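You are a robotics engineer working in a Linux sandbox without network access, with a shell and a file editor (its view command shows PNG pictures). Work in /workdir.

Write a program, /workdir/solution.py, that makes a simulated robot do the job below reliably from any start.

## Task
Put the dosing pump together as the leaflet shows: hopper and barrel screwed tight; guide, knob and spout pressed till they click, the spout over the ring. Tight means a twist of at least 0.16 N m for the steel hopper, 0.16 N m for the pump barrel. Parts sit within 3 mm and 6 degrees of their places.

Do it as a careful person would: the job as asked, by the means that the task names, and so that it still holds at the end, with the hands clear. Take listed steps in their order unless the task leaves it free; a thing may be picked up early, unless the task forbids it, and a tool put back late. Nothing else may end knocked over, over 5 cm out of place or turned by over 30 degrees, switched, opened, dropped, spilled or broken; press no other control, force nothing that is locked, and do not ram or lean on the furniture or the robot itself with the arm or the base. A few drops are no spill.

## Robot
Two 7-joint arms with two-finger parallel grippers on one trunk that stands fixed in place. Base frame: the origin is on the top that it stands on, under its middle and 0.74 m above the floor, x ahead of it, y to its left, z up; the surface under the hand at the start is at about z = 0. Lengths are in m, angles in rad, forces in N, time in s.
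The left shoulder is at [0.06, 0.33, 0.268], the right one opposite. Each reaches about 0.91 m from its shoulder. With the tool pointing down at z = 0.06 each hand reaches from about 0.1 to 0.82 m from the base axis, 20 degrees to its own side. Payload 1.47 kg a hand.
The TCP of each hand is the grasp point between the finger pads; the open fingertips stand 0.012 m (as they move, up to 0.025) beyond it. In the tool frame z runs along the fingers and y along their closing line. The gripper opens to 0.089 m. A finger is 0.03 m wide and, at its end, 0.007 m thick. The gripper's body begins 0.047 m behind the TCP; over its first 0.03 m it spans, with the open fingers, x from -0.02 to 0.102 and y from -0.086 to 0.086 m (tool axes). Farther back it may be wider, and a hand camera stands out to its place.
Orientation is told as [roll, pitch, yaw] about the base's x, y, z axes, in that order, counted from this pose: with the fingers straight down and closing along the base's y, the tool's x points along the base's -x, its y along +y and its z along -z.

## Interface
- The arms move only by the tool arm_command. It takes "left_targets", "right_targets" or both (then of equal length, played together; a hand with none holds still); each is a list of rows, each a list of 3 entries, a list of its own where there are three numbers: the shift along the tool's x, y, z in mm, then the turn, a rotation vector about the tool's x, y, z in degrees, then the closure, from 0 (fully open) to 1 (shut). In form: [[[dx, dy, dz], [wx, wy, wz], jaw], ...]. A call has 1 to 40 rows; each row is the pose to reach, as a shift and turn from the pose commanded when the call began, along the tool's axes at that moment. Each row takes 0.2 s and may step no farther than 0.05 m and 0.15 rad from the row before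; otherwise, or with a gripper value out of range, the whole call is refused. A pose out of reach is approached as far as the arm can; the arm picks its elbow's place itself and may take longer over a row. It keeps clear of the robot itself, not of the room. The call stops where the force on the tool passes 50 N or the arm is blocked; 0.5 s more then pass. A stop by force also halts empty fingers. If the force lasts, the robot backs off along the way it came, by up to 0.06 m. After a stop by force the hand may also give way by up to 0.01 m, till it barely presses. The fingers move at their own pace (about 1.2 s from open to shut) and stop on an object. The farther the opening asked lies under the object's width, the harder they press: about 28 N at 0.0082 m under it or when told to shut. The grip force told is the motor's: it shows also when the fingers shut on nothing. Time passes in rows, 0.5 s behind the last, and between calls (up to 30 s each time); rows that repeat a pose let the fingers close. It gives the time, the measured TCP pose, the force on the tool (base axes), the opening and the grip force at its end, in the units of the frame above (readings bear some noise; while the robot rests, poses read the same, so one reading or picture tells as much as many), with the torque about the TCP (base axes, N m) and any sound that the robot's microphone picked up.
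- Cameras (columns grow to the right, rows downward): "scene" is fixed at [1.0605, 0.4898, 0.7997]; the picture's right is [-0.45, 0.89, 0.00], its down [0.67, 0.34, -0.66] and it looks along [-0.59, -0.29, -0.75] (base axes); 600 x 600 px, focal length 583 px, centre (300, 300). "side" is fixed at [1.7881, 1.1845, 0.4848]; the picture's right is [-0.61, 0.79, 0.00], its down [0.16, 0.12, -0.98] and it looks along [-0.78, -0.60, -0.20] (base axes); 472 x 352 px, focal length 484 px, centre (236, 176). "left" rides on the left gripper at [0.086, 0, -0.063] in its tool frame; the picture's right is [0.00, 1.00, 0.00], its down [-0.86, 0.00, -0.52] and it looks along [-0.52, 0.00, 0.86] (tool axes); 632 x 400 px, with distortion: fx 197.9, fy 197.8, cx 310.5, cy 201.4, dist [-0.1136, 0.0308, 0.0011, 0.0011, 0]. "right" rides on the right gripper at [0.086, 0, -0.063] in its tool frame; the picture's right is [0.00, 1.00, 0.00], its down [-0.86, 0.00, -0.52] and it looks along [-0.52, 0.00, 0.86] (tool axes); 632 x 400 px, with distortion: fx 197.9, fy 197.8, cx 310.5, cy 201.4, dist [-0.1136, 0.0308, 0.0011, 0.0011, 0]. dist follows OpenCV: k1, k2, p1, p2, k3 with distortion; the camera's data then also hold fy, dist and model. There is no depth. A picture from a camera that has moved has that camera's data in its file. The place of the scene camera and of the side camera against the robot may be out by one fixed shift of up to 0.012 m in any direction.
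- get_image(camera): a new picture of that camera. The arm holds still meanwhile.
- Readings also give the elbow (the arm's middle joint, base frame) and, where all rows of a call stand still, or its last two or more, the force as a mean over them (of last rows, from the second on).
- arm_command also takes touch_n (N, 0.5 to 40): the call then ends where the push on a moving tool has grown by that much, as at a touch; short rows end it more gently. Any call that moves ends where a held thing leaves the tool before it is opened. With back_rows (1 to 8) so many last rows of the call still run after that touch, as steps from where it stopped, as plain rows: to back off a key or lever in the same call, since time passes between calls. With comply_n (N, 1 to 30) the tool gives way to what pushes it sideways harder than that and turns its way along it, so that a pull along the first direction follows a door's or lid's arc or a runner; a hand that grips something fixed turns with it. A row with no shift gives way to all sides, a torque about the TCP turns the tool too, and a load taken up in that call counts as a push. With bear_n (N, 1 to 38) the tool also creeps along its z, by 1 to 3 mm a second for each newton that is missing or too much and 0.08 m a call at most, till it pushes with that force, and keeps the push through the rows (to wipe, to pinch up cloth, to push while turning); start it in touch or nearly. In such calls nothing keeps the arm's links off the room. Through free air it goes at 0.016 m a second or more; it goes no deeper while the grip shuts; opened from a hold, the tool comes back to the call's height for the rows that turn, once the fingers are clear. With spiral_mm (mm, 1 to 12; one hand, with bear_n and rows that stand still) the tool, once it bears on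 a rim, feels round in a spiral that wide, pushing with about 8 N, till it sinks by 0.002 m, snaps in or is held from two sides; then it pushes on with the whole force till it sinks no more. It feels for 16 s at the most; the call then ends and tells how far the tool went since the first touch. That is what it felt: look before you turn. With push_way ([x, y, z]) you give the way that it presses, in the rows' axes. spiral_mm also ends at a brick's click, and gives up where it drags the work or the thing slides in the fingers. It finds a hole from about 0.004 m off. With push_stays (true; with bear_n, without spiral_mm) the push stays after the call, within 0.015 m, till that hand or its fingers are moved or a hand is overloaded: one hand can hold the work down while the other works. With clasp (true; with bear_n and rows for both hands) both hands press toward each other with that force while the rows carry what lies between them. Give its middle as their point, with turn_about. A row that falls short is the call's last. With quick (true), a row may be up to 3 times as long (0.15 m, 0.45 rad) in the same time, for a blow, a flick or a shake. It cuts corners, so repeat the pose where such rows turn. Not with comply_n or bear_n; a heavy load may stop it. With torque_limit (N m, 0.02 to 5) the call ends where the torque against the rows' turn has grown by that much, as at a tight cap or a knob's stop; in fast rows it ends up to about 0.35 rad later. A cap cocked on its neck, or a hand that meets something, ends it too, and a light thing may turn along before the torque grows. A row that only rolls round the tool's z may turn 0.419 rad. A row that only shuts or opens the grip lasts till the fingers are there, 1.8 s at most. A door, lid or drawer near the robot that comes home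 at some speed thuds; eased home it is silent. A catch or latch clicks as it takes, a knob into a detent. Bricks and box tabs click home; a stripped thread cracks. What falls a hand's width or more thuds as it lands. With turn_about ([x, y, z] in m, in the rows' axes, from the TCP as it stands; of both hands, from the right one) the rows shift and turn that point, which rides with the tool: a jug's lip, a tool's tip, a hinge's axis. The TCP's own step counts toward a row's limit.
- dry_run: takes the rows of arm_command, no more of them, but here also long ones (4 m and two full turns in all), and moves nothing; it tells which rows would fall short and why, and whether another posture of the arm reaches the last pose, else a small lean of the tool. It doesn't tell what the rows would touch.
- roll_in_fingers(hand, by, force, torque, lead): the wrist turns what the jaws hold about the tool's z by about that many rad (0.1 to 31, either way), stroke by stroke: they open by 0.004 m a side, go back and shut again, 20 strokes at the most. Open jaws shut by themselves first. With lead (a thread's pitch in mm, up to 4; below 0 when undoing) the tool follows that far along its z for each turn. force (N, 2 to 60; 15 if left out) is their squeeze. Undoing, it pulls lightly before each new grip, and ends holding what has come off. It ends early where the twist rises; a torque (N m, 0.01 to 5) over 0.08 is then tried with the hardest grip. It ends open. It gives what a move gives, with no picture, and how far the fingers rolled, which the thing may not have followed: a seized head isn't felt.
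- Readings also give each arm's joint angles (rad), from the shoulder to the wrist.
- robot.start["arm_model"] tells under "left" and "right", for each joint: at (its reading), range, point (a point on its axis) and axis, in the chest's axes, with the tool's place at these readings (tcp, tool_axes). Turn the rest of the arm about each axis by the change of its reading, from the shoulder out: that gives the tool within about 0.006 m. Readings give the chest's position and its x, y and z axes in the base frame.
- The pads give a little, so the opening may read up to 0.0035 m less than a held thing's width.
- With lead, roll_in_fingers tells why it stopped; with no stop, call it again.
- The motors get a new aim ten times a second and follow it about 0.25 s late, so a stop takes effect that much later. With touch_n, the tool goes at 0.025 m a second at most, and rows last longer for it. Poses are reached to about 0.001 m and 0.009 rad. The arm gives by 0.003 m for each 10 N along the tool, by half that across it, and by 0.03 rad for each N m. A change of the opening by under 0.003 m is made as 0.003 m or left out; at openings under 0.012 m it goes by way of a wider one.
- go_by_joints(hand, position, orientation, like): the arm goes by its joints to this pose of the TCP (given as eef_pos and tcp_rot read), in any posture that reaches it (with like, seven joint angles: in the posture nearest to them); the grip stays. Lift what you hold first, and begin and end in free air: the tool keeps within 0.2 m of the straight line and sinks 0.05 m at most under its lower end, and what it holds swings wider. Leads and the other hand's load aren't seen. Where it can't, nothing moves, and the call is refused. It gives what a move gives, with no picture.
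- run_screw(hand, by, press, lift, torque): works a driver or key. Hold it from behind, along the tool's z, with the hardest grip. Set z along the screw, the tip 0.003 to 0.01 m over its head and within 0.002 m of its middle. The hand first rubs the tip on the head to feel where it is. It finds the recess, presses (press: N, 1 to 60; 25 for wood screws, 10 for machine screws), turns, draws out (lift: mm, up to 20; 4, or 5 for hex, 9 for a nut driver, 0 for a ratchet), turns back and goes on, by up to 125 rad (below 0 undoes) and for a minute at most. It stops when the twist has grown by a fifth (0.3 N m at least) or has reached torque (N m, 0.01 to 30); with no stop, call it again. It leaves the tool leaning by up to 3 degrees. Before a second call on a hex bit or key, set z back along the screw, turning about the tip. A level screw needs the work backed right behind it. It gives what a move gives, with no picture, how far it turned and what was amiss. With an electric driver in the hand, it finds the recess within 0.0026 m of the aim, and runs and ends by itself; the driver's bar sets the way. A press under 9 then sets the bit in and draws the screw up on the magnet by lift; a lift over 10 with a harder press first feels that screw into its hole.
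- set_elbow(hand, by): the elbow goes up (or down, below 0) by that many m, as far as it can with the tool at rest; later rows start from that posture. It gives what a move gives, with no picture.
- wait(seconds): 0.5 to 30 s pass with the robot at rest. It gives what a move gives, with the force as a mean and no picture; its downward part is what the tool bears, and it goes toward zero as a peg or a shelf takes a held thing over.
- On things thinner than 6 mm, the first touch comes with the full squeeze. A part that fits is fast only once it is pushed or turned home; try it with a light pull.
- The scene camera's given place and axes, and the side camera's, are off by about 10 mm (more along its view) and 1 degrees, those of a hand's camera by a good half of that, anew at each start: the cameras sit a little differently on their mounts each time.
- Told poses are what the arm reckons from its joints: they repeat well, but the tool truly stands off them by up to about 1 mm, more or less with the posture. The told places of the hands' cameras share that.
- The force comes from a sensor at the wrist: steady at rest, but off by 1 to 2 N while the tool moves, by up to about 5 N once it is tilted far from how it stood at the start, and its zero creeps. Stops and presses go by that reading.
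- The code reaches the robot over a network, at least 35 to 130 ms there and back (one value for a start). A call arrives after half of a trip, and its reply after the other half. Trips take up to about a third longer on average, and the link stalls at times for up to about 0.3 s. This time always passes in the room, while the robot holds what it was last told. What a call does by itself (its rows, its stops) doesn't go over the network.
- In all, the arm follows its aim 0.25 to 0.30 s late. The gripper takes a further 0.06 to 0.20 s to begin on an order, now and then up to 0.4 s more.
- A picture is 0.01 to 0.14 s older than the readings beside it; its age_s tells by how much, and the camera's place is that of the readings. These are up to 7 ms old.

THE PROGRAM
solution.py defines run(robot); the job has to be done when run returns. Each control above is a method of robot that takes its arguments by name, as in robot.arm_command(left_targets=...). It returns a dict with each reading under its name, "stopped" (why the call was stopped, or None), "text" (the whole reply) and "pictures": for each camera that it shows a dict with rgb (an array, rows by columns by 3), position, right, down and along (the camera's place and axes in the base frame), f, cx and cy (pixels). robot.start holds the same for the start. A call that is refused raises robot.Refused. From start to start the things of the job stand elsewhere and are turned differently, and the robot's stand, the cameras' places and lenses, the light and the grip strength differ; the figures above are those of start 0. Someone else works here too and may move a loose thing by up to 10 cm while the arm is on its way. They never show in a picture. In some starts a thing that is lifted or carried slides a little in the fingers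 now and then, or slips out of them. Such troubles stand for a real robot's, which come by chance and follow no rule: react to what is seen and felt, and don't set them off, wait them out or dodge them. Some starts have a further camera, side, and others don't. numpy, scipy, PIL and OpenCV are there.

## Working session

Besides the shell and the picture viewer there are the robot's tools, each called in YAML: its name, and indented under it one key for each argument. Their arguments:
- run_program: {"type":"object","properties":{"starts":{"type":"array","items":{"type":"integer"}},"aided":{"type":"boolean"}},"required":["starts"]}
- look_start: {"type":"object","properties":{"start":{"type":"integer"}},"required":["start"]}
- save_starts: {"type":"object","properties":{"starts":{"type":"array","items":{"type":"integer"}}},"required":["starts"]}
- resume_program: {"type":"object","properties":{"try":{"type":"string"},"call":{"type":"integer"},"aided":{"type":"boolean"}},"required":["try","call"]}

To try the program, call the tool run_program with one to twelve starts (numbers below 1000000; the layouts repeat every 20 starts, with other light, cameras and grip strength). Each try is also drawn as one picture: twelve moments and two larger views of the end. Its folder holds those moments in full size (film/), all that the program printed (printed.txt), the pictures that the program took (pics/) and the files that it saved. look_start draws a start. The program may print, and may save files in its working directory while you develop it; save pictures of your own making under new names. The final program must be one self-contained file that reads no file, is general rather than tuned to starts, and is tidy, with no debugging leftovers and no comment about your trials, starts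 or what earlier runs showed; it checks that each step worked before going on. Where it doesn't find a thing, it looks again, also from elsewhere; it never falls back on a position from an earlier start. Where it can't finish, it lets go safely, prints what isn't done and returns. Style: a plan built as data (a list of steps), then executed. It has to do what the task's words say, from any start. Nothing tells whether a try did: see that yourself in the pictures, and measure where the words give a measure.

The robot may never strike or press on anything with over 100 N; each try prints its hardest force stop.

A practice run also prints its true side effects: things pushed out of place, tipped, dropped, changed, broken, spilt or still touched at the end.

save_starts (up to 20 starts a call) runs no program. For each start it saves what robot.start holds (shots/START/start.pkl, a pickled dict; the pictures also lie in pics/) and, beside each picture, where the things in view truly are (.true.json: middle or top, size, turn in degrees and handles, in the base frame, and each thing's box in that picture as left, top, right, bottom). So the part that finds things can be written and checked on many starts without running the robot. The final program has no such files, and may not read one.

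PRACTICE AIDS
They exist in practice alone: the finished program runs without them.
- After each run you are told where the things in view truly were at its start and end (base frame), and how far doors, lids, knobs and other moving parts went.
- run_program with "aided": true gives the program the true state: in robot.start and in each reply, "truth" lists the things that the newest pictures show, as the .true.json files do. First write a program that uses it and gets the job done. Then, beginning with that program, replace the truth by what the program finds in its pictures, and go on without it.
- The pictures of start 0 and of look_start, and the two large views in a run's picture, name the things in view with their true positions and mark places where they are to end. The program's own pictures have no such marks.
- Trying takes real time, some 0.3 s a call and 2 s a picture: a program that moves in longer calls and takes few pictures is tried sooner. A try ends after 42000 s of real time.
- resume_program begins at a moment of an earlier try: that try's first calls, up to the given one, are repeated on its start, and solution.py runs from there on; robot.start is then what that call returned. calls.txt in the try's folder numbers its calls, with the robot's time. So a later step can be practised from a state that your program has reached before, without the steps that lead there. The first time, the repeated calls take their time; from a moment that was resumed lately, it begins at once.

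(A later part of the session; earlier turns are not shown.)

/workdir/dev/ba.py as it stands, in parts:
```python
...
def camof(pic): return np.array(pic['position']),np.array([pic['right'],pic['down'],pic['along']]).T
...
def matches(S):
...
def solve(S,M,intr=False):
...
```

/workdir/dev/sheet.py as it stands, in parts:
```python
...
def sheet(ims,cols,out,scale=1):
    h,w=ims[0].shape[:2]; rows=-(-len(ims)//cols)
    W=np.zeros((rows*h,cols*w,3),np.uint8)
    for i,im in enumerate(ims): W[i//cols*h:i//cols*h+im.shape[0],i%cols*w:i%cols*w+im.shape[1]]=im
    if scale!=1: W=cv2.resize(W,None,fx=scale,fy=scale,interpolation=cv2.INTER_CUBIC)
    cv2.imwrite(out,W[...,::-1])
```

```bash
cd /workdir; cat > dev/base.py <<'E'
import numpy as np, pickle, cv2
from scipy.spatial.transform import Rotation as Rot
R0=np.diag([-1.,1.,-1.])
PI=np.pi
def rpy2R(r): return Rot.from_euler('xyz',r).as_matrix()@R0
def ori(yaw,tilt=0): return rpy2R([0,tilt,yaw])
SH=np.array([0.06,0.33])
def az(p): return np.arctan2(p[1]-SH[1],p[0]-SH[0])
def unwrap(yaw,p): return az(p)-PI+(yaw-az(p))%(2*PI)-PI
class Arm:
    def __init__(s,robot,hand='left',last=None):
        s.r=robot; s.h=hand; s.last=last or robot.start; s.jaw=0.0; s.shots=[]; s.sync()
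    def sync(s):
        s.gp=s.p; s.gR=s.R; r=s.last[s.h+'_tcp_rot']; q=s.q
        s.yaw=r[2]; s.tilt=r[1]
        if s.h=='left':
            est=q[6]-PI-q[0]+q[2]-q[4]*np.cos(q[5]); est=q[6]-PI+az(s.p)
            s.yaw+=2*PI*np.round((est-s.yaw)/(2*PI))
    @property
    def q(s): return np.array(s.last[s.h+'_joint angles'])
    @property
    def p(s): return np.array(s.last[s.h+'_eef_pos'])
    @property
    def F(s): return np.array(s.last[s.h+'_contact_force'])
    @property
    def w(s): return s.last[s.h+'_grip_width']
    @property
    def R(s): return rpy2R(s.last[s.h+'_tcp_rot'])
    def cmd(s,rows,**k):
        s.last=s.r.arm_command(**{s.h+'_targets':rows},**k); return s.last
    def brief(s,tag='',q=False):
        l=s.last;h=s.h
        extra=[x for x in l['text'].split('\n') if not x.startswith(('left_','right_','chest','clock','left joints','stopped'))]
        print(tag,'t',l['clock'],'p',l[h+'_eef_pos'],'r',l[h+'_tcp_rot'],'F',l[h+'_contact_force'],'T',l[h+'_wrist_torque'],'w',l[h+'_grip_width'],l[h+'_finger_force'],l['stopped'] or '',extra or '',s.q.round(2).tolist() if q else '')
    def move(s,p=None,yaw=None,tilt=None,jaw=None,step=0.04,ang=0.13,hold=0,**k):
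        if jaw is not None: s.jaw=jaw
        p=s.gp.copy() if p is None else np.array(p,float); yaw=s.yaw if yaw is None else yaw; tilt=s.tilt if tilt is None else tilt
        n=int(max(1,np.ceil(np.linalg.norm(p-s.gp)/step),np.ceil(np.hypot(yaw-s.yaw,tilt-s.tilt)/ang)))
        way=[(s.gp+(p-s.gp)*i/n,s.yaw+(yaw-s.yaw)*i/n,s.tilt+(tilt-s.tilt)*i/n) for i in range(1,n+1)]
        way+=[way[-1]]*hold
        while way:
            m=20 if abs(way[-1][1]-s.yaw)>3 else 40
            part,way=way[:m],way[m:]
            s.cmd([[(s.gR.T@(a-s.gp)*1000).tolist(),np.degrees(Rot.from_matrix(s.gR.T@ori(b,c)).as_rotvec()).tolist(),s.jaw] for a,b,c in part],**k)
            if s.last['stopped'] or 'out of reach' in s.last['text'] or 'bear_n' in k or 'comply_n' in k:
                s.sync(); break
            s.gp,s.yaw,s.tilt=part[-1]; s.gR=ori(s.yaw,s.tilt)
        return s.last
    def grip(s,jaw):
        s.jaw=jaw; return s.cmd([[[0,0,0],[0,0,0],jaw]])
    def open(s,w): return s.grip(float(np.clip(1-w/0.089,0,1)))
    def wait(s,t=0.5): s.last=s.r.wait(seconds=t)
    def shot(s,tag,cam=None):
        cam=cam or s.h
        o=s.r.get_image(camera=cam)
        pic=o['pictures'][cam]
        s.shots.append(dict(tag=tag,cam=cam,pic=pic,p=s.p,R=s.R,gp=s.gp,gR=s.gR,q=s.q,w=s.w,truth=o.get('truth')))
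        return o
    def save(s):
        pickle.dump(s.shots,open('shots.pkl','wb'))
CAM=np.array([0.086,0,-0.063]); ALONG=np.array([-0.5161,0,0.8565])
def things(o):
    t=o['truth']; t=t['things'] if isinstance(t,dict) else t
    return {x['name']:x for x in t}
def park(robot):
    b=Arm(robot,'right')
    b.move([b.p[0],b.p[1],0.45]); b.move([0.33,-0.40,0.45])
    return Arm(robot,last=b.last)
E
cat > dev/e2.py <<'E'
def run(robot):
    a=park(robot)
    T=things(robot.start)
    def look(tag,p,yaw,tilt=0):
        a.move(p,yaw,tilt); a.brief(tag,True)
        if a.last['stopped']: raise SystemExit
        p0=a.p; a.wait(); print('   ',(p0-a.gp)*1000,(a.p-a.gp)*1000,Rot.from_matrix(a.gR.T@a.R).as_rotvec()); a.shot(tag)
    B=T['dosing pump base']; c=np.array(B['centre']); y=np.radians(B['yaw'])
    ex=np.array([np.cos(y),np.sin(y),0]); ey=np.array([-np.sin(y),np.cos(y),0])
    a.move([c[0],c[1],0.3])
    m=c+ey*0.025
    for k in range(8): look('base',[m[0],m[1],0.125],az(m)-0.5-k*0.75)
    for k in range(8): look('base',[m[0],m[1],0.17],az(m)-5.75+k*0.75)
    for u in (-0.065,0.065):
        m=c+ey*0.025+ex*u
        for k in range(4): look('base',[m[0],m[1],0.12],az(m)-PI+np.sign(u)*(k-1.5)*1.5)
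    a.move([a.gp[0],a.gp[1],0.2])
    g=np.array(T['rod guide']['centre'])
    a.move([g[0],g[1],0.2],-PI)
    for k in range(5): look('tray',[g[0],g[1],0.135],az(g)-PI+(k-2)*0.9)
    for yaw in (-PI/2,-PI,-1.5*PI):
        look('tray',[0.285,0.235,0.135],yaw)
    a.move(yaw=-PI)
    look('tray',[0.30,0.25,0.05+0.085],-PI,-0.4)
    look('tray',[0.285,0.29,0.11],-PI,-0.5)
    look('tray',[0.285,0.29,0.09],-PI,-0.7)
    look('tray',[0.28,0.235,0.06],-PI,-0.7)
    a.move([0.33,0.235,0.2]); a.move([0.6,0.25,0.2],-PI,0)
    v=np.array(T['inlet valve']['centre']); h=np.array(T['steel hopper']['centre']); l=np.array(T['hopper lid']['centre'])
    look('valve',[v[0],v[1],0.1],-PI)
    look('valve',[v[0],v[1],0.05],-PI)
    look('valve',[v[0]-0.02,v[1],0.04],-PI,0.3)
    a.move([v[0],v[1],0.15])
    look('lid',[l[0],l[1],0.1],-PI,0.4)
    look('lid',[l[0],l[1],0.05],-PI,0.4)
    a.move([l[0],l[1],0.15])
    look('hopper',[h[0],h[1],0.14],az(h)-PI,0.4)
    a.move([0.68,0.2,0.17],-PI,0); a.move(yaw=-0.5)
    look('hopper',[h[0]-0.05,h[1]+0.03,0.12],-0.5,-0.5)
    look('hopper',[h[0]-0.06,h[1]+0.03,0.05],-0.5,-0.8)
    look('hopper',[h[0]-0.06,h[1]+0.06,0.05],-0.4,-0.8)
    a.move([0.68,0.25,0.25])
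    a.save()
E
cat dev/base.py dev/e2.py > solution.py
```

```text
(no output)
```

run_program:
  starts: [4]
  aided: true

```text
start 4: the program ran to its end; ended at 163 s after 148 calls; force stops 0; side effects: none; picture: runs/004_start4/film.png
truly, at the start (base frame, m): dosing pump base middle [0.516, 0.222, 0.045], turned 114.0 degrees; inlet valve middle [0.736, 0.317, 0.018], turned 175.0 degrees; pump piston middle [0.325, 0.17, 0.056], turned 180.0 degrees; hopper lid middle [0.815, 0.295, 0.018], turned 175.0 degrees; steel hopper middle [0.801, 0.191, 0.053], turned 175.0 degrees; pump barrel middle [0.245, 0.17, 0.042], turned 180.0 degrees; rod guide middle [0.327, 0.235, 0.012], turned 180.0 degrees; piston knob middle [0.327, 0.302, 0.016], turned 180.0 degrees; filling spout middle [0.25, 0.298, 0.052], turned 180.0 degrees; dosing pump leaflet middle [0.45, -0.075, 0.133], turned -172.0 degrees; washed pump tray middle [0.285, 0.23, 0.02], turned 180.0 degrees
truly, at the end (base frame, m): dosing pump base middle [0.516, 0.222, 0.045], turned 114.0 degrees; inlet valve middle [0.736, 0.317, 0.018], turned 175.0 degrees; pump piston middle [0.325, 0.17, 0.056], turned 180.0 degrees; hopper lid middle [0.815, 0.295, 0.018], turned 175.0 degrees; steel hopper middle [0.801, 0.191, 0.053], turned 176.0 degrees; pump barrel middle [0.245, 0.17, 0.042], turned 180.0 degrees; rod guide middle [0.327, 0.235, 0.012], turned 180.0 degrees; piston knob middle [0.327, 0.302, 0.016], turned 180.0 degrees; filling spout middle [0.25, 0.298, 0.052], turned 180.0 degrees; washed hopper tray middle [0.776, 0.248, 0.006], turned 175.0 degrees; dosing pump leaflet middle [0.45, -0.075, 0.133], turned -172.0 degrees
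0.74]
    [ 0.3  0.2 -0.3] [-0.1  0.  -0.2] [-0.00068829  0.00199587  0.00275312]
tray t 126.6 p [0.2791, 0.2349, 0.0599] r [0.002, -0.7, 3.138] F [-0.9, 0.5, -0.1] T [-0.07, -0.09, 0.07] w 0.0889 0.1   [-1.18, 0.91, 1.43, 2.44, -0.57, 1.4, 0.86]
    [-0.9 -0.1 -0.1] [-0.8  0.2  0. ] [-0.00168829  0.00199449  0.00275412]
valve t 132.8 p [0.7358, 0.3172, 0.0992] r [0.002, -0.004, 3.14] F [0.0, 0.1, 0.1] T [-0.01, -0.01, 0.01] w 0.0889 0.0   [-0.52, 1.17, 1.13, 1.08, -1.0, 1.41, 0.41]
    [-0.2  0.2 -0.8] [-0.4  0.4 -0.6] [-0.00199681 -0.00400159  0.00158865]
valve t 134.9 p [0.7356, 0.3175, 0.0491] r [0.0, -0.004, 3.14] F [-0.4, -0.2, -0.1] T [0.03, -0.06, 0.02] w 0.0889 0.0   [-0.52, 1.23, 1.08, 1.11, -1.02, 1.32, 0.43]
    [-0.4  0.5 -0.9] [-0.3  0.  -0.1] [-0.00199681 -0.00400159  0.00158865]
valve t 137.1 p [0.7152, 0.3173, 0.0393] r [0.002, 0.298, -3.142] F [0.3, -0.5, -0.3] T [0.07, 0.04, 0.03] w 0.0889 0.1   [-0.8, 1.1, 1.09, 1.64, -1.3, 0.87, 0.72]
    [-0.8  0.3 -0.7] [-0.5  0.7 -0.7] [-0.00211999 -0.00200039  0.00038727]
lid t 140.6 p [0.8148, 0.2957, 0.0995] r [-0.002, 0.395, 3.141] F [-0.3, -0.1, -0.4] T [0.02, -0.08, 0.02] w 0.0889 0.1   [-0.53, 1.2, 1.1, 1.17, -1.25, 0.97, 0.56]
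    [-0.2  0.7 -0.5] [-0.6  0.2 -0.9] [ 0.00138272 -0.00399853  0.00147217]
lid t 142.7 p [0.8154, 0.2966, 0.053] r [0.014, 0.398, -3.136] F [-0.4, 1.7, 4.4] T [-0.41, 0.1, -0.05] w 0.0889 0.1   [-0.52, 1.26, 1.04, 1.17, -1.27, 0.89, 0.58]
    [0.4 1.6 3. ] [-0.6 -0.2 -0.6] [-0.00438272 -0.00399632 -0.00147817]
hopper t 146.2 p [0.8005, 0.1922, 0.1394] r [-0.002, 0.4, 2.957] F [0.4, -0.7, -0.5] T [0.1, 0.03, 0.05] w 0.0889 0.1   [-0.42, 1.17, 1.17, 1.17, -1.23, 1.03, 0.5]
    [-0.5  1.2 -0.6] [-0.6  0.  -0.9] [ 3.25855953e-04 -7.49372253e-17 -7.70721805e-04]
hopper t 155.2 p [0.7507, 0.2212, 0.1198] r [0.0, -0.501, -0.496] F [0.4, -1.0, -0.9] T [0.12, -0.01, 0.07] w 0.0889 0.0   [-0.26, 0.68, 0.45, 1.68, -0.17, 0.38, 2.83]
    [-0.3  0.2 -0.2] [-0.5  0.  -0.4] [-0.00191946 -0.001      -0.00350937]
hopper t 157.7 p [0.7402, 0.221, 0.0495] r [0.002, -0.798, -0.501] F [0.6, -1.0, -1.7] T [0.03, -0.1, 0.07] w 0.0889 0.1   [-0.41, 0.87, 0.58, 1.9, -0.1, -0.22, 2.58]
    [-0.8  0.  -0.5] [-0.5  0.  -0.3] [0.00014998 0.0019979  0.00209427]
hopper t 159.7 p [0.7401, 0.2514, 0.0496] r [0.0, -0.797, -0.402] F [0.7, -1.2, -1.9] T [0.05, -0.11, 0.1] w 0.0889 0.0   [-0.4, 0.84, 0.53, 1.92, -0.04, -0.26, 2.61]
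    [-0.9  0.4 -0.4] [-0.8 -0.1 -0.2] [0.00014893 0.0029979  0.00209635]
```

```bash
cd /workdir; grep -v '^   ' runs/004_start4/printed.txt | sed 's/ F \[.* w / w /' | cut -c1-260 | head -38; python3 - <<'E'
import sys; sys.path.insert(0,'dev')
from ba import *
S=pickle.load(open('runs/004_start4/shots.pkl','rb'))
A=[];B=[]
for s in S:
    c,R=camof(s['pic']); A.append(np.r_[s['R'].T@(c-s['p']),Rot.from_matrix(s['R'].T@R).as_rotvec()]); B.append(np.r_[s['gR'].T@(c-s['gp']),Rot.from_matrix(s['gR'].T@R).as_rotvec()])
print(np.mean(A,0),np.std(A,0)*1000);print(np.mean(B,0),np.std(B,0)*1000)
M=matches(S); print(len(M)); x=solve(S,M); x2=solve(S,M,True)
np.save('dev/x4.npy',x)
E
```

```text
base t 8.1 p [0.4928, 0.2122, 0.1248] r [-0.003, 0.005, -0.766] w 0.0889 0.0   [-1.54, -0.4, 1.75, 2.24, 0.51, 0.9, 2.26]
base t 11.0 p [0.4928, 0.2117, 0.1252] r [-0.002, 0.002, -1.52] w 0.0889 0.0   [-1.62, -0.26, 1.86, 2.26, 0.33, 0.84, 1.64]
base t 13.8 p [0.4926, 0.2119, 0.1251] r [-0.002, 0.002, -2.274] w 0.0889 0.1   [-1.72, -0.18, 1.97, 2.27, 0.23, 0.81, 0.96]
base t 16.7 p [0.4928, 0.2119, 0.1254] r [-0.001, 0.0, -3.016] w 0.0889 0.0   [-1.82, -0.15, 2.08, 2.27, 0.18, 0.81, 0.26]
base t 19.6 p [0.4926, 0.2114, 0.1249] r [-0.003, -0.001, 2.519] w 0.0889 0.0   [-1.91, -0.13, 2.17, 2.27, 0.14, 0.8, -0.46]
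base t 22.4 p [0.4928, 0.2114, 0.1248] r [0.002, -0.002, 1.763] w 0.0889 0.0   [-2.01, -0.12, 2.27, 2.27, 0.12, 0.8, -1.2]
base t 25.3 p [0.4928, 0.2115, 0.1247] r [0.002, -0.004, 1.014] w 0.0889 0.3   [-2.01, -0.12, 2.27, 2.27, 0.12, 0.8, -1.95]
base t 28.3 p [0.4933, 0.212, 0.1256] r [0.001, 0.0, 0.269] w 0.0889 0.0   [-2.1, -0.1, 2.36, 2.27, 0.1, 0.8, -2.68]
base t 30.4 p [0.4926, 0.2124, 0.17] r [0.0, -0.002, 0.269] w 0.0889 0.1   [-2.05, 0.0, 2.32, 2.22, -0.0, 0.92, -2.6]
base t 33.2 p [0.4929, 0.2121, 0.1707] r [0.002, 0.0, 1.016] w 0.0889 0.0   [-1.98, 0.0, 2.25, 2.21, -0.0, 0.93, -1.86]
base t 36.1 p [0.4929, 0.2119, 0.1705] r [0.003, 0.0, 1.766] w 0.0889 0.0   [-1.91, -0.0, 2.17, 2.21, 0.0, 0.93, -1.11]
base t 39.0 p [0.4929, 0.2119, 0.1703] r [0.003, -0.002, 2.518] w 0.0889 0.1   [-1.84, -0.0, 2.1, 2.21, 0.01, 0.93, -0.36]
base t 41.9 p [0.4925, 0.2116, 0.1701] r [0.003, -0.002, -3.018] w 0.0889 0.0   [-1.77, 0.0, 2.04, 2.22, 0.0, 0.92, 0.39]
base t 44.7 p [0.4927, 0.2121, 0.1698] r [-0.002, -0.002, -2.264] w 0.0889 0.0   [-1.71, -0.0, 1.98, 2.22, 0.0, 0.93, 1.14]
base t 47.6 p [0.4932, 0.212, 0.1697] r [-0.002, -0.002, -1.517] w 0.0889 0.0   [-1.64, -0.0, 1.91, 2.22, 0.01, 0.92, 1.88]
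base t 50.5 p [0.4929, 0.2116, 0.1702] r [-0.002, -0.002, -0.766] w 0.0889 0.0   [-1.58, 0.0, 1.85, 2.22, 0.0, 0.92, 2.64]
base t 53.0 p [0.5199, 0.1523, 0.1203] r [-0.003, 0.0, -1.262] w 0.0889 0.1   [-1.83, -0.38, 2.14, 2.09, 0.42, 0.89, 1.95]
base t 57.0 p [0.5194, 0.152, 0.1199] r [-0.001, 0.002, -2.765] w 0.0889 0.0   [-2.04, -0.29, 2.38, 2.1, 0.26, 0.84, 0.56]
base t 61.1 p [0.5191, 0.1521, 0.12] r [0.0, 0.0, 2.018] w 0.0889 0.1   [-2.22, -0.25, 2.57, 2.11, 0.18, 0.83, -0.88]
base t 65.2 p [0.5192, 0.1525, 0.12] r [0.0, -0.002, 0.525] w 0.0889 0.0   [-2.27, -0.24, 2.62, 2.11, 0.16, 0.83, -2.36]
base t 68.4 p [0.4666, 0.2704, 0.12] r [0.004, 0.004, 0.749] w 0.0889 0.0   [-2.25, 0.04, 2.4, 2.41, -0.04, 0.76, -2.22]
base t 73.3 p [0.4665, 0.2715, 0.1199] r [0.005, 0.002, 2.244] w 0.0889 0.1   [-2.15, 0.05, 2.29, 2.42, -0.04, 0.76, -0.72]
base t 77.4 p [0.4665, 0.2714, 0.1203] r [0.002, 0.0, -2.536] w 0.0889 0.1   [-2.06, 0.06, 2.21, 2.42, -0.06, 0.76, 0.8]
base t 81.5 p [0.4659, 0.2711, 0.1199] r [0.0, -0.003, -1.035] w 0.0889 0.0   [-2.01, 0.06, 2.15, 2.42, -0.07, 0.76, 2.31]
tray t 91.7 p [0.3266, 0.2346, 0.1355] r [0.0, 0.003, 0.995] w 0.0889 0.1   [-1.53, 1.33, 2.01, 2.71, -1.07, 1.52, -0.92]
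tray t 94.8 p [0.3264, 0.2346, 0.1352] r [0.002, -0.004, 1.902] w 0.0889 0.0   [-1.61, 1.16, 2.04, 2.72, -0.98, 1.38, -0.09]
tray t 97.8 p [0.3267, 0.2347, 0.1352] r [-0.002, -0.004, 2.801] w 0.0889 0.1   [-1.72, 1.0, 2.1, 2.74, -0.87, 1.23, 0.71]
tray t 100.9 p [0.3263, 0.2348, 0.1349] r [-0.004, -0.004, -2.581] w 0.0889 0.0   [-1.85, 0.85, 2.2, 2.76, -0.74, 1.11, 1.5]
tray t 104.0 p [0.3262, 0.2351, 0.135] r [-0.005, -0.002, -1.683] w 0.0889 0.1   [-2.01, 0.72, 2.34, 2.78, -0.6, 1.01, 2.28]
tray t 106.0 p [0.2844, 0.2353, 0.1353] r [0.004, 0.0, -1.573] w 0.0889 0.0   [-2.12, 0.87, 2.48, 2.9, -0.57, 1.07, 2.43]
tray t 110.3 p [0.2848, 0.2351, 0.1353] r [0.005, -0.004, 3.138] w 0.0889 0.0   [-1.83, 1.1, 2.22, 2.86, -0.82, 1.28, 1.07]
tray t 114.6 p [0.2847, 0.2351, 0.1353] r [0.001, 0.003, 1.572] w 0.0889 0.1   [-1.61, 1.38, 2.1, 2.83, -1.01, 1.54, -0.31]
tray t 120.2 p [0.3, 0.2504, 0.1351] r [-0.002, -0.4, 3.14] w 0.0889 0.0   [-1.57, 0.91, 1.91, 2.54, -0.6, 1.44, 0.88]
tray t 122.3 p [0.2842, 0.2904, 0.1101] r [0.005, -0.499, 3.14] w 0.0889 0.0   [-1.64, 0.92, 1.8, 2.57, -0.63, 1.49, 0.79]
tray t 124.4 p [0.2853, 0.2902, 0.0897] r [0.002, -0.7, 3.14] w 0.0889 0.1   [-1.4, 0.88, 1.54, 2.43, -0.56, 1.54, 0.74]
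tray t 126.6 p [0.2791, 0.2349, 0.0599] r [0.002, -0.7, 3.138] w 0.0889 0.1   [-1.18, 0.91, 1.43, 2.44, -0.57, 1.4, 0.86]
valve t 132.8 p [0.7358, 0.3172, 0.0992] r [0.002, -0.004, 3.14] w 0.0889 0.0   [-0.52, 1.17, 1.13, 1.08, -1.0, 1.41, 0.41]
valve t 134.9 p [0.7356, 0.3175, 0.0491] r [0.0, -0.004, 3.14] w 0.0889 0.0   [-0.52, 1.23, 1.08, 1.11, -1.02, 1.32, 0.43]
[ 0.0861  0.0001 -0.0629 -0.4263 -0.4258  1.5281] [0.2599 0.2688 0.1776 1.0759 0.9614 0.6739]
[ 0.0861  0.0001 -0.0629 -0.4269 -0.4262  1.5288] [0.547  0.4327 0.3894 2.7627 2.8184 2.3166]
10256
2554 0.401776056405343 0.2335000648656797 
 [-0.0029  0.0004  0.0122 -0.0134  0.0003 -0.0124] 
 [0.0001 0.0002 0.0003 0.0004 0.0003 0.0003]
2561 0.3996491362089121 0.2140223586485348 
 [-0.0032 -0.0002  0.0123 -0.0114 -0.0009 -0.0117  0.2087 -0.5972 -1.033  -0.001   0.0003] 
 [0.0001 0.0002 0.0004 0.0006 0.0004 0.0003 0.2029 0.1238 0.1613 0.0009 0.0003]
```

```bash
cd /workdir
cat > dev/geo.py <<'E'
import sys; sys.path.insert(0,'dev')
from ba import *; from sheet import sheet
def proj(pic,P,x):
    c,R=camof(pic); c=c+R@x[:3]; R=R@Rot.from_rotvec(x[3:6]).as_matrix()
    q=(P-c)@R; z=np.maximum(q[...,2],1e-3); a=q[...,0]/z;b=q[...,1]/z; r=a*a+b*b; k=pic['dist']
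    g=1+k[0]*r+k[1]*r*r
    return np.stack([pic['cx']+pic['f']*(a*g+2*k[2]*a*b+k[3]*(r+2*a*a)),pic['cy']+pic['fy']*(b*g+k[2]*(r+2*b*b)+2*k[3]*a*b)],-1)
def rect(pic,x,o,eu,ev,ur,vr,res):
    u,v=np.meshgrid(np.arange(*ur,res),np.arange(*vr,res*np.sign(vr[1]-vr[0])))
    m=proj(pic,o+u[...,None]*eu+v[...,None]*ev,x).astype('f4')
    return cv2.remap(pic['rgb'],m[...,0],m[...,1],cv2.INTER_CUBIC)
def grid(im,ur,vr,res,st=0.01):
    im=im.copy()
    for u in np.arange(np.ceil(ur[0]/st),ur[1]/st):
        X=int(round((u*st-ur[0])/res)); im[::4,min(X,im.shape[1]-1)]=(255,0,0); cv2.putText(im,str(int(round(u*st*1000))),(X+1,10),0,0.35,(255,255,0),1)
    for v in np.arange(np.ceil(min(vr)/st),max(vr)/st):
        Y=int(round(abs(v*st-vr[0])/res)); im[min(Y,im.shape[0]-1),::4]=(255,0,0); cv2.putText(im,str(int(round(v*st*1000))),(1,Y-1),0,0.35,(255,255,0),1)
    return im
E
python3 - <<'E'
import sys; sys.path.insert(0,'dev')
from geo import *
S=pickle.load(open('runs/004_start4/shots.pkl','rb')); x=np.load('dev/x4.npy')
c=np.array([.516,.222,0]); y=np.radians(114); ex=np.array([np.cos(y),np.sin(y),0]); ey=np.array([-np.sin(y),np.cos(y),0]); ez=np.array([0,0,1.])
ur=(-.11,.11);vr=(.065,-.065);res=0.00025
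out=[]
for z in (0.005,0.078,0.08,0.09):
    ims=np.array([rect(s['pic'],x,c+ez*z,ex,ey,ur,vr,res) for s in S[:16]])
    out.append(grid(np.median(ims,0).astype('u1'),ur,vr,res))
sheet(out,2,'view/a.png')
sheet([S[i]['pic']['rgb'][::-1,::-1] for i in (0,2,5,16,19,22,34,35,38,43,44,45)],3,'view/b.png')
E
```

```text
Traceback (most recent call last):
  File "<stdin>", line 11, in <module>
IndexError: list index out of range
```

View /workdir/view/a.png

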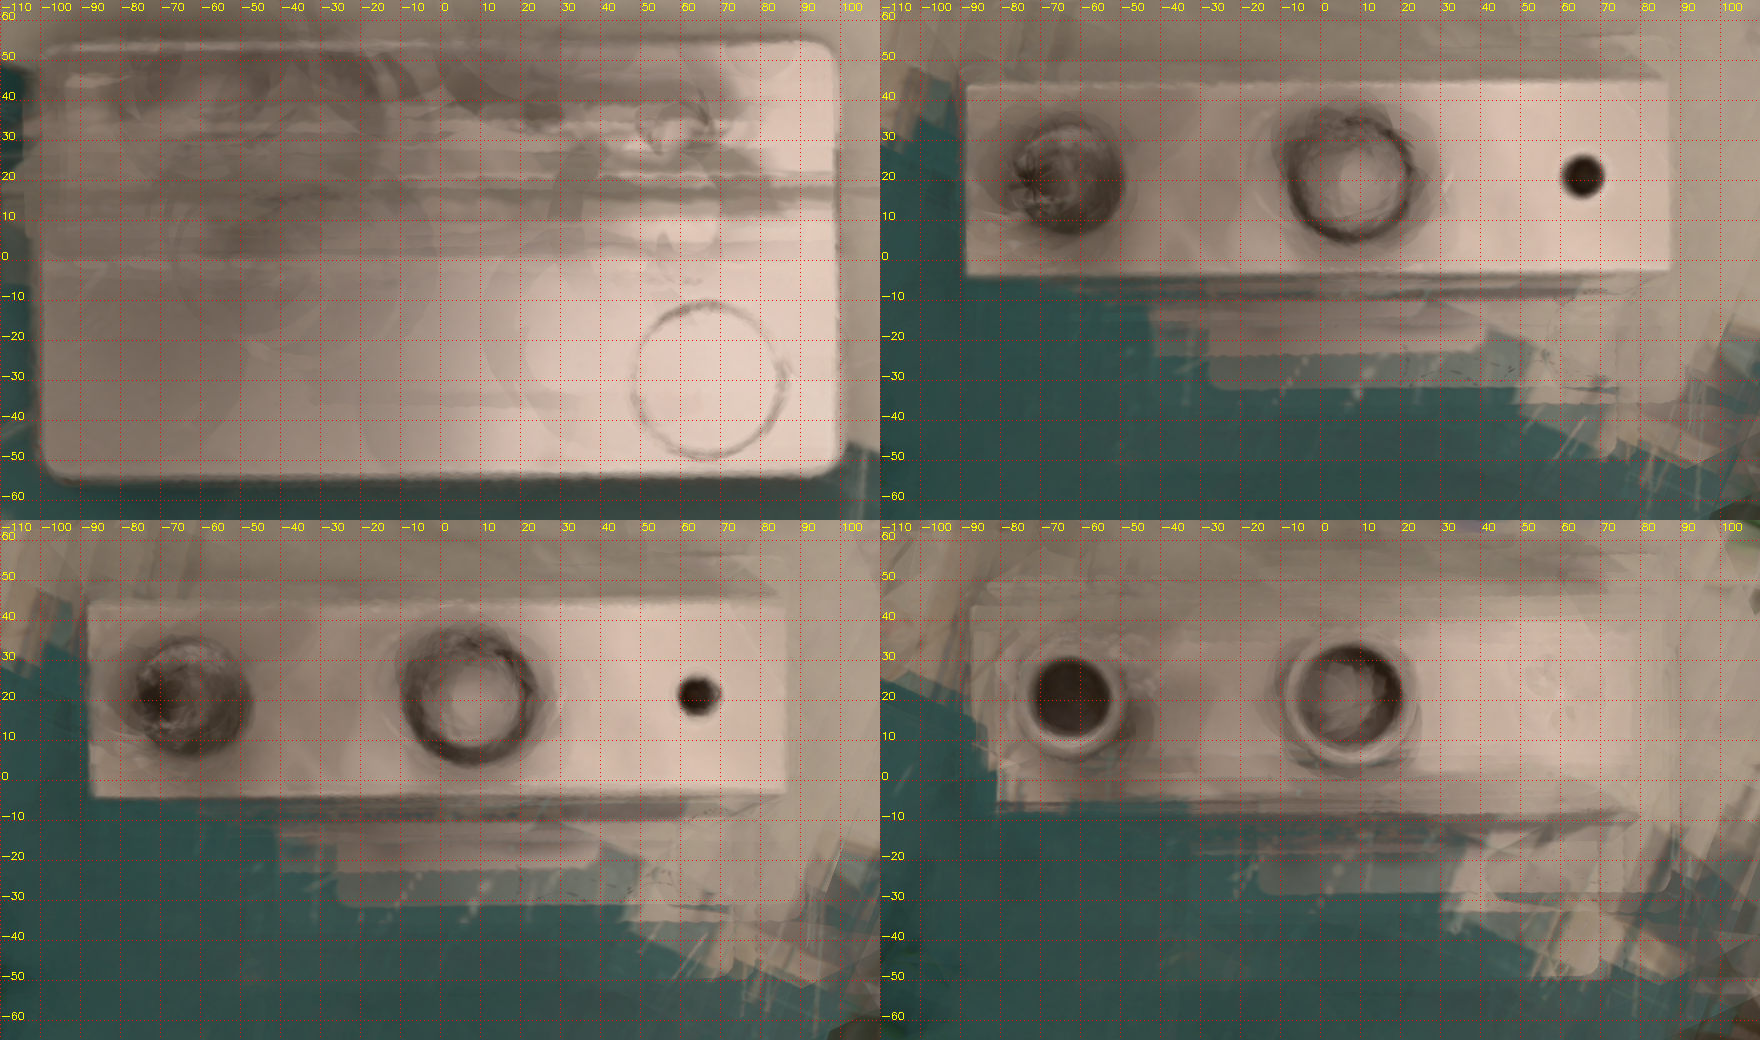

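View /workdir/view/b.png

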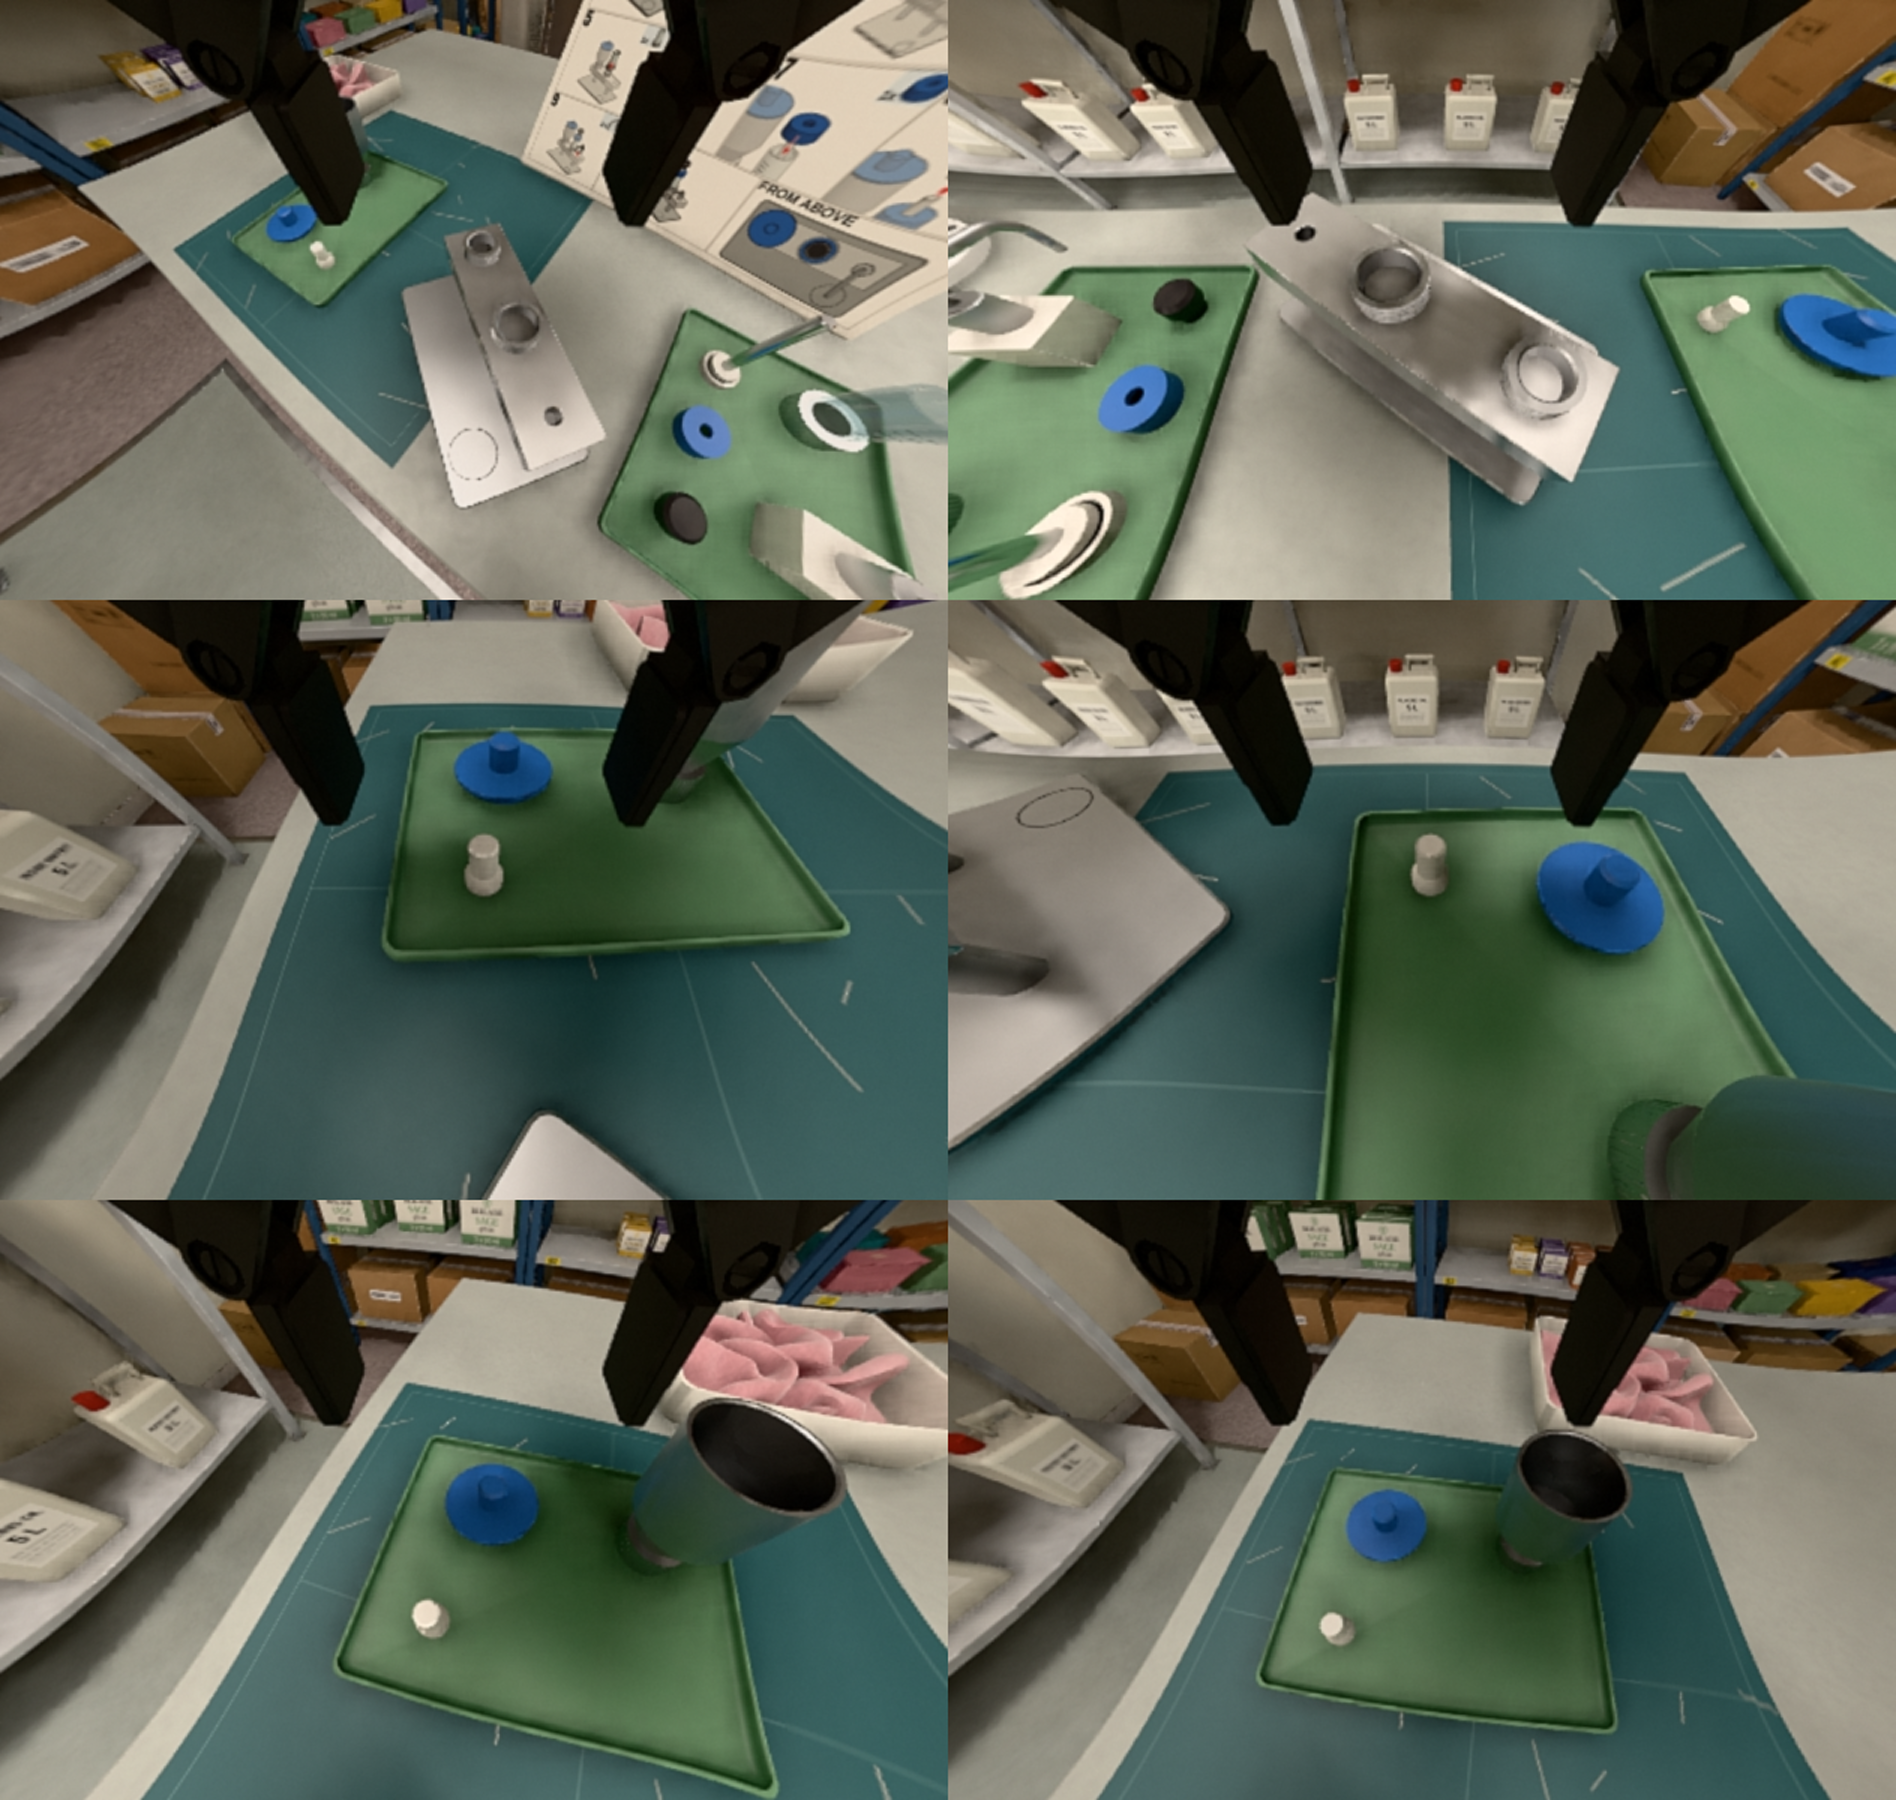

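```bash
cd /workdir
python3 - <<'E'
import sys; sys.path.insert(0,'dev')
from geo import *
S=pickle.load(open('runs/004_start4/shots.pkl','rb')); x=np.load('dev/x4.npy'); print(len(S),[(i,s['tag']) for i,s in enumerate(S)][24:])
P=dict(valve=(.736,.317),piston=(.325,.17),lid=(.815,.295),hopper=(.801,.191),barrel=(.245,.17),guide=(.327,.235),knob=(.327,.302),spout=(.25,.298))
out=[]
ur=(-.04,.04);vr=(.115,-.015);res=0.00025
for n,idx in (('hopper',(43,44)),('barrel',(35,34)),('piston',(35,24)),('spout',(35,34)),('valve',(44,)),('lid',(44,)),('knob',(24,)),('guide',(24,))):
    for i in idx:
        pic=S[i]['pic']; o=np.r_[P[n],0]; d=o-pic['position']; d[2]=0; d/=np.linalg.norm(d)
        eu=np.array([d[1],-d[0],0]); 
        if n=='spout': eu=np.array([0,1.,0]); o=o+eu*0.022
        out.append(grid(rect(pic,x,o,eu,np.array([0,0,1.]),ur,vr,res),ur,vr,res))
sheet(out,6,'view/a.png')
sheet([S[i]['pic']['rgb'][::-1,::-1] for i in (2,19,22,33,34,35,38,43,44)],3,'view/b.png')
E
```

```text
45 [(24, 'tray'), (25, 'tray'), (26, 'tray'), (27, 'tray'), (28, 'tray'), (29, 'tray'), (30, 'tray'), (31, 'tray'), (32, 'tray'), (33, 'tray'), (34, 'tray'), (35, 'tray'), (36, 'valve'), (37, 'valve'), (38, 'valve'), (39, 'lid'), (40, 'lid'), (41, 'hopper'), (42, 'hopper'), (43, 'hopper'), (44, 'hopper')]
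```

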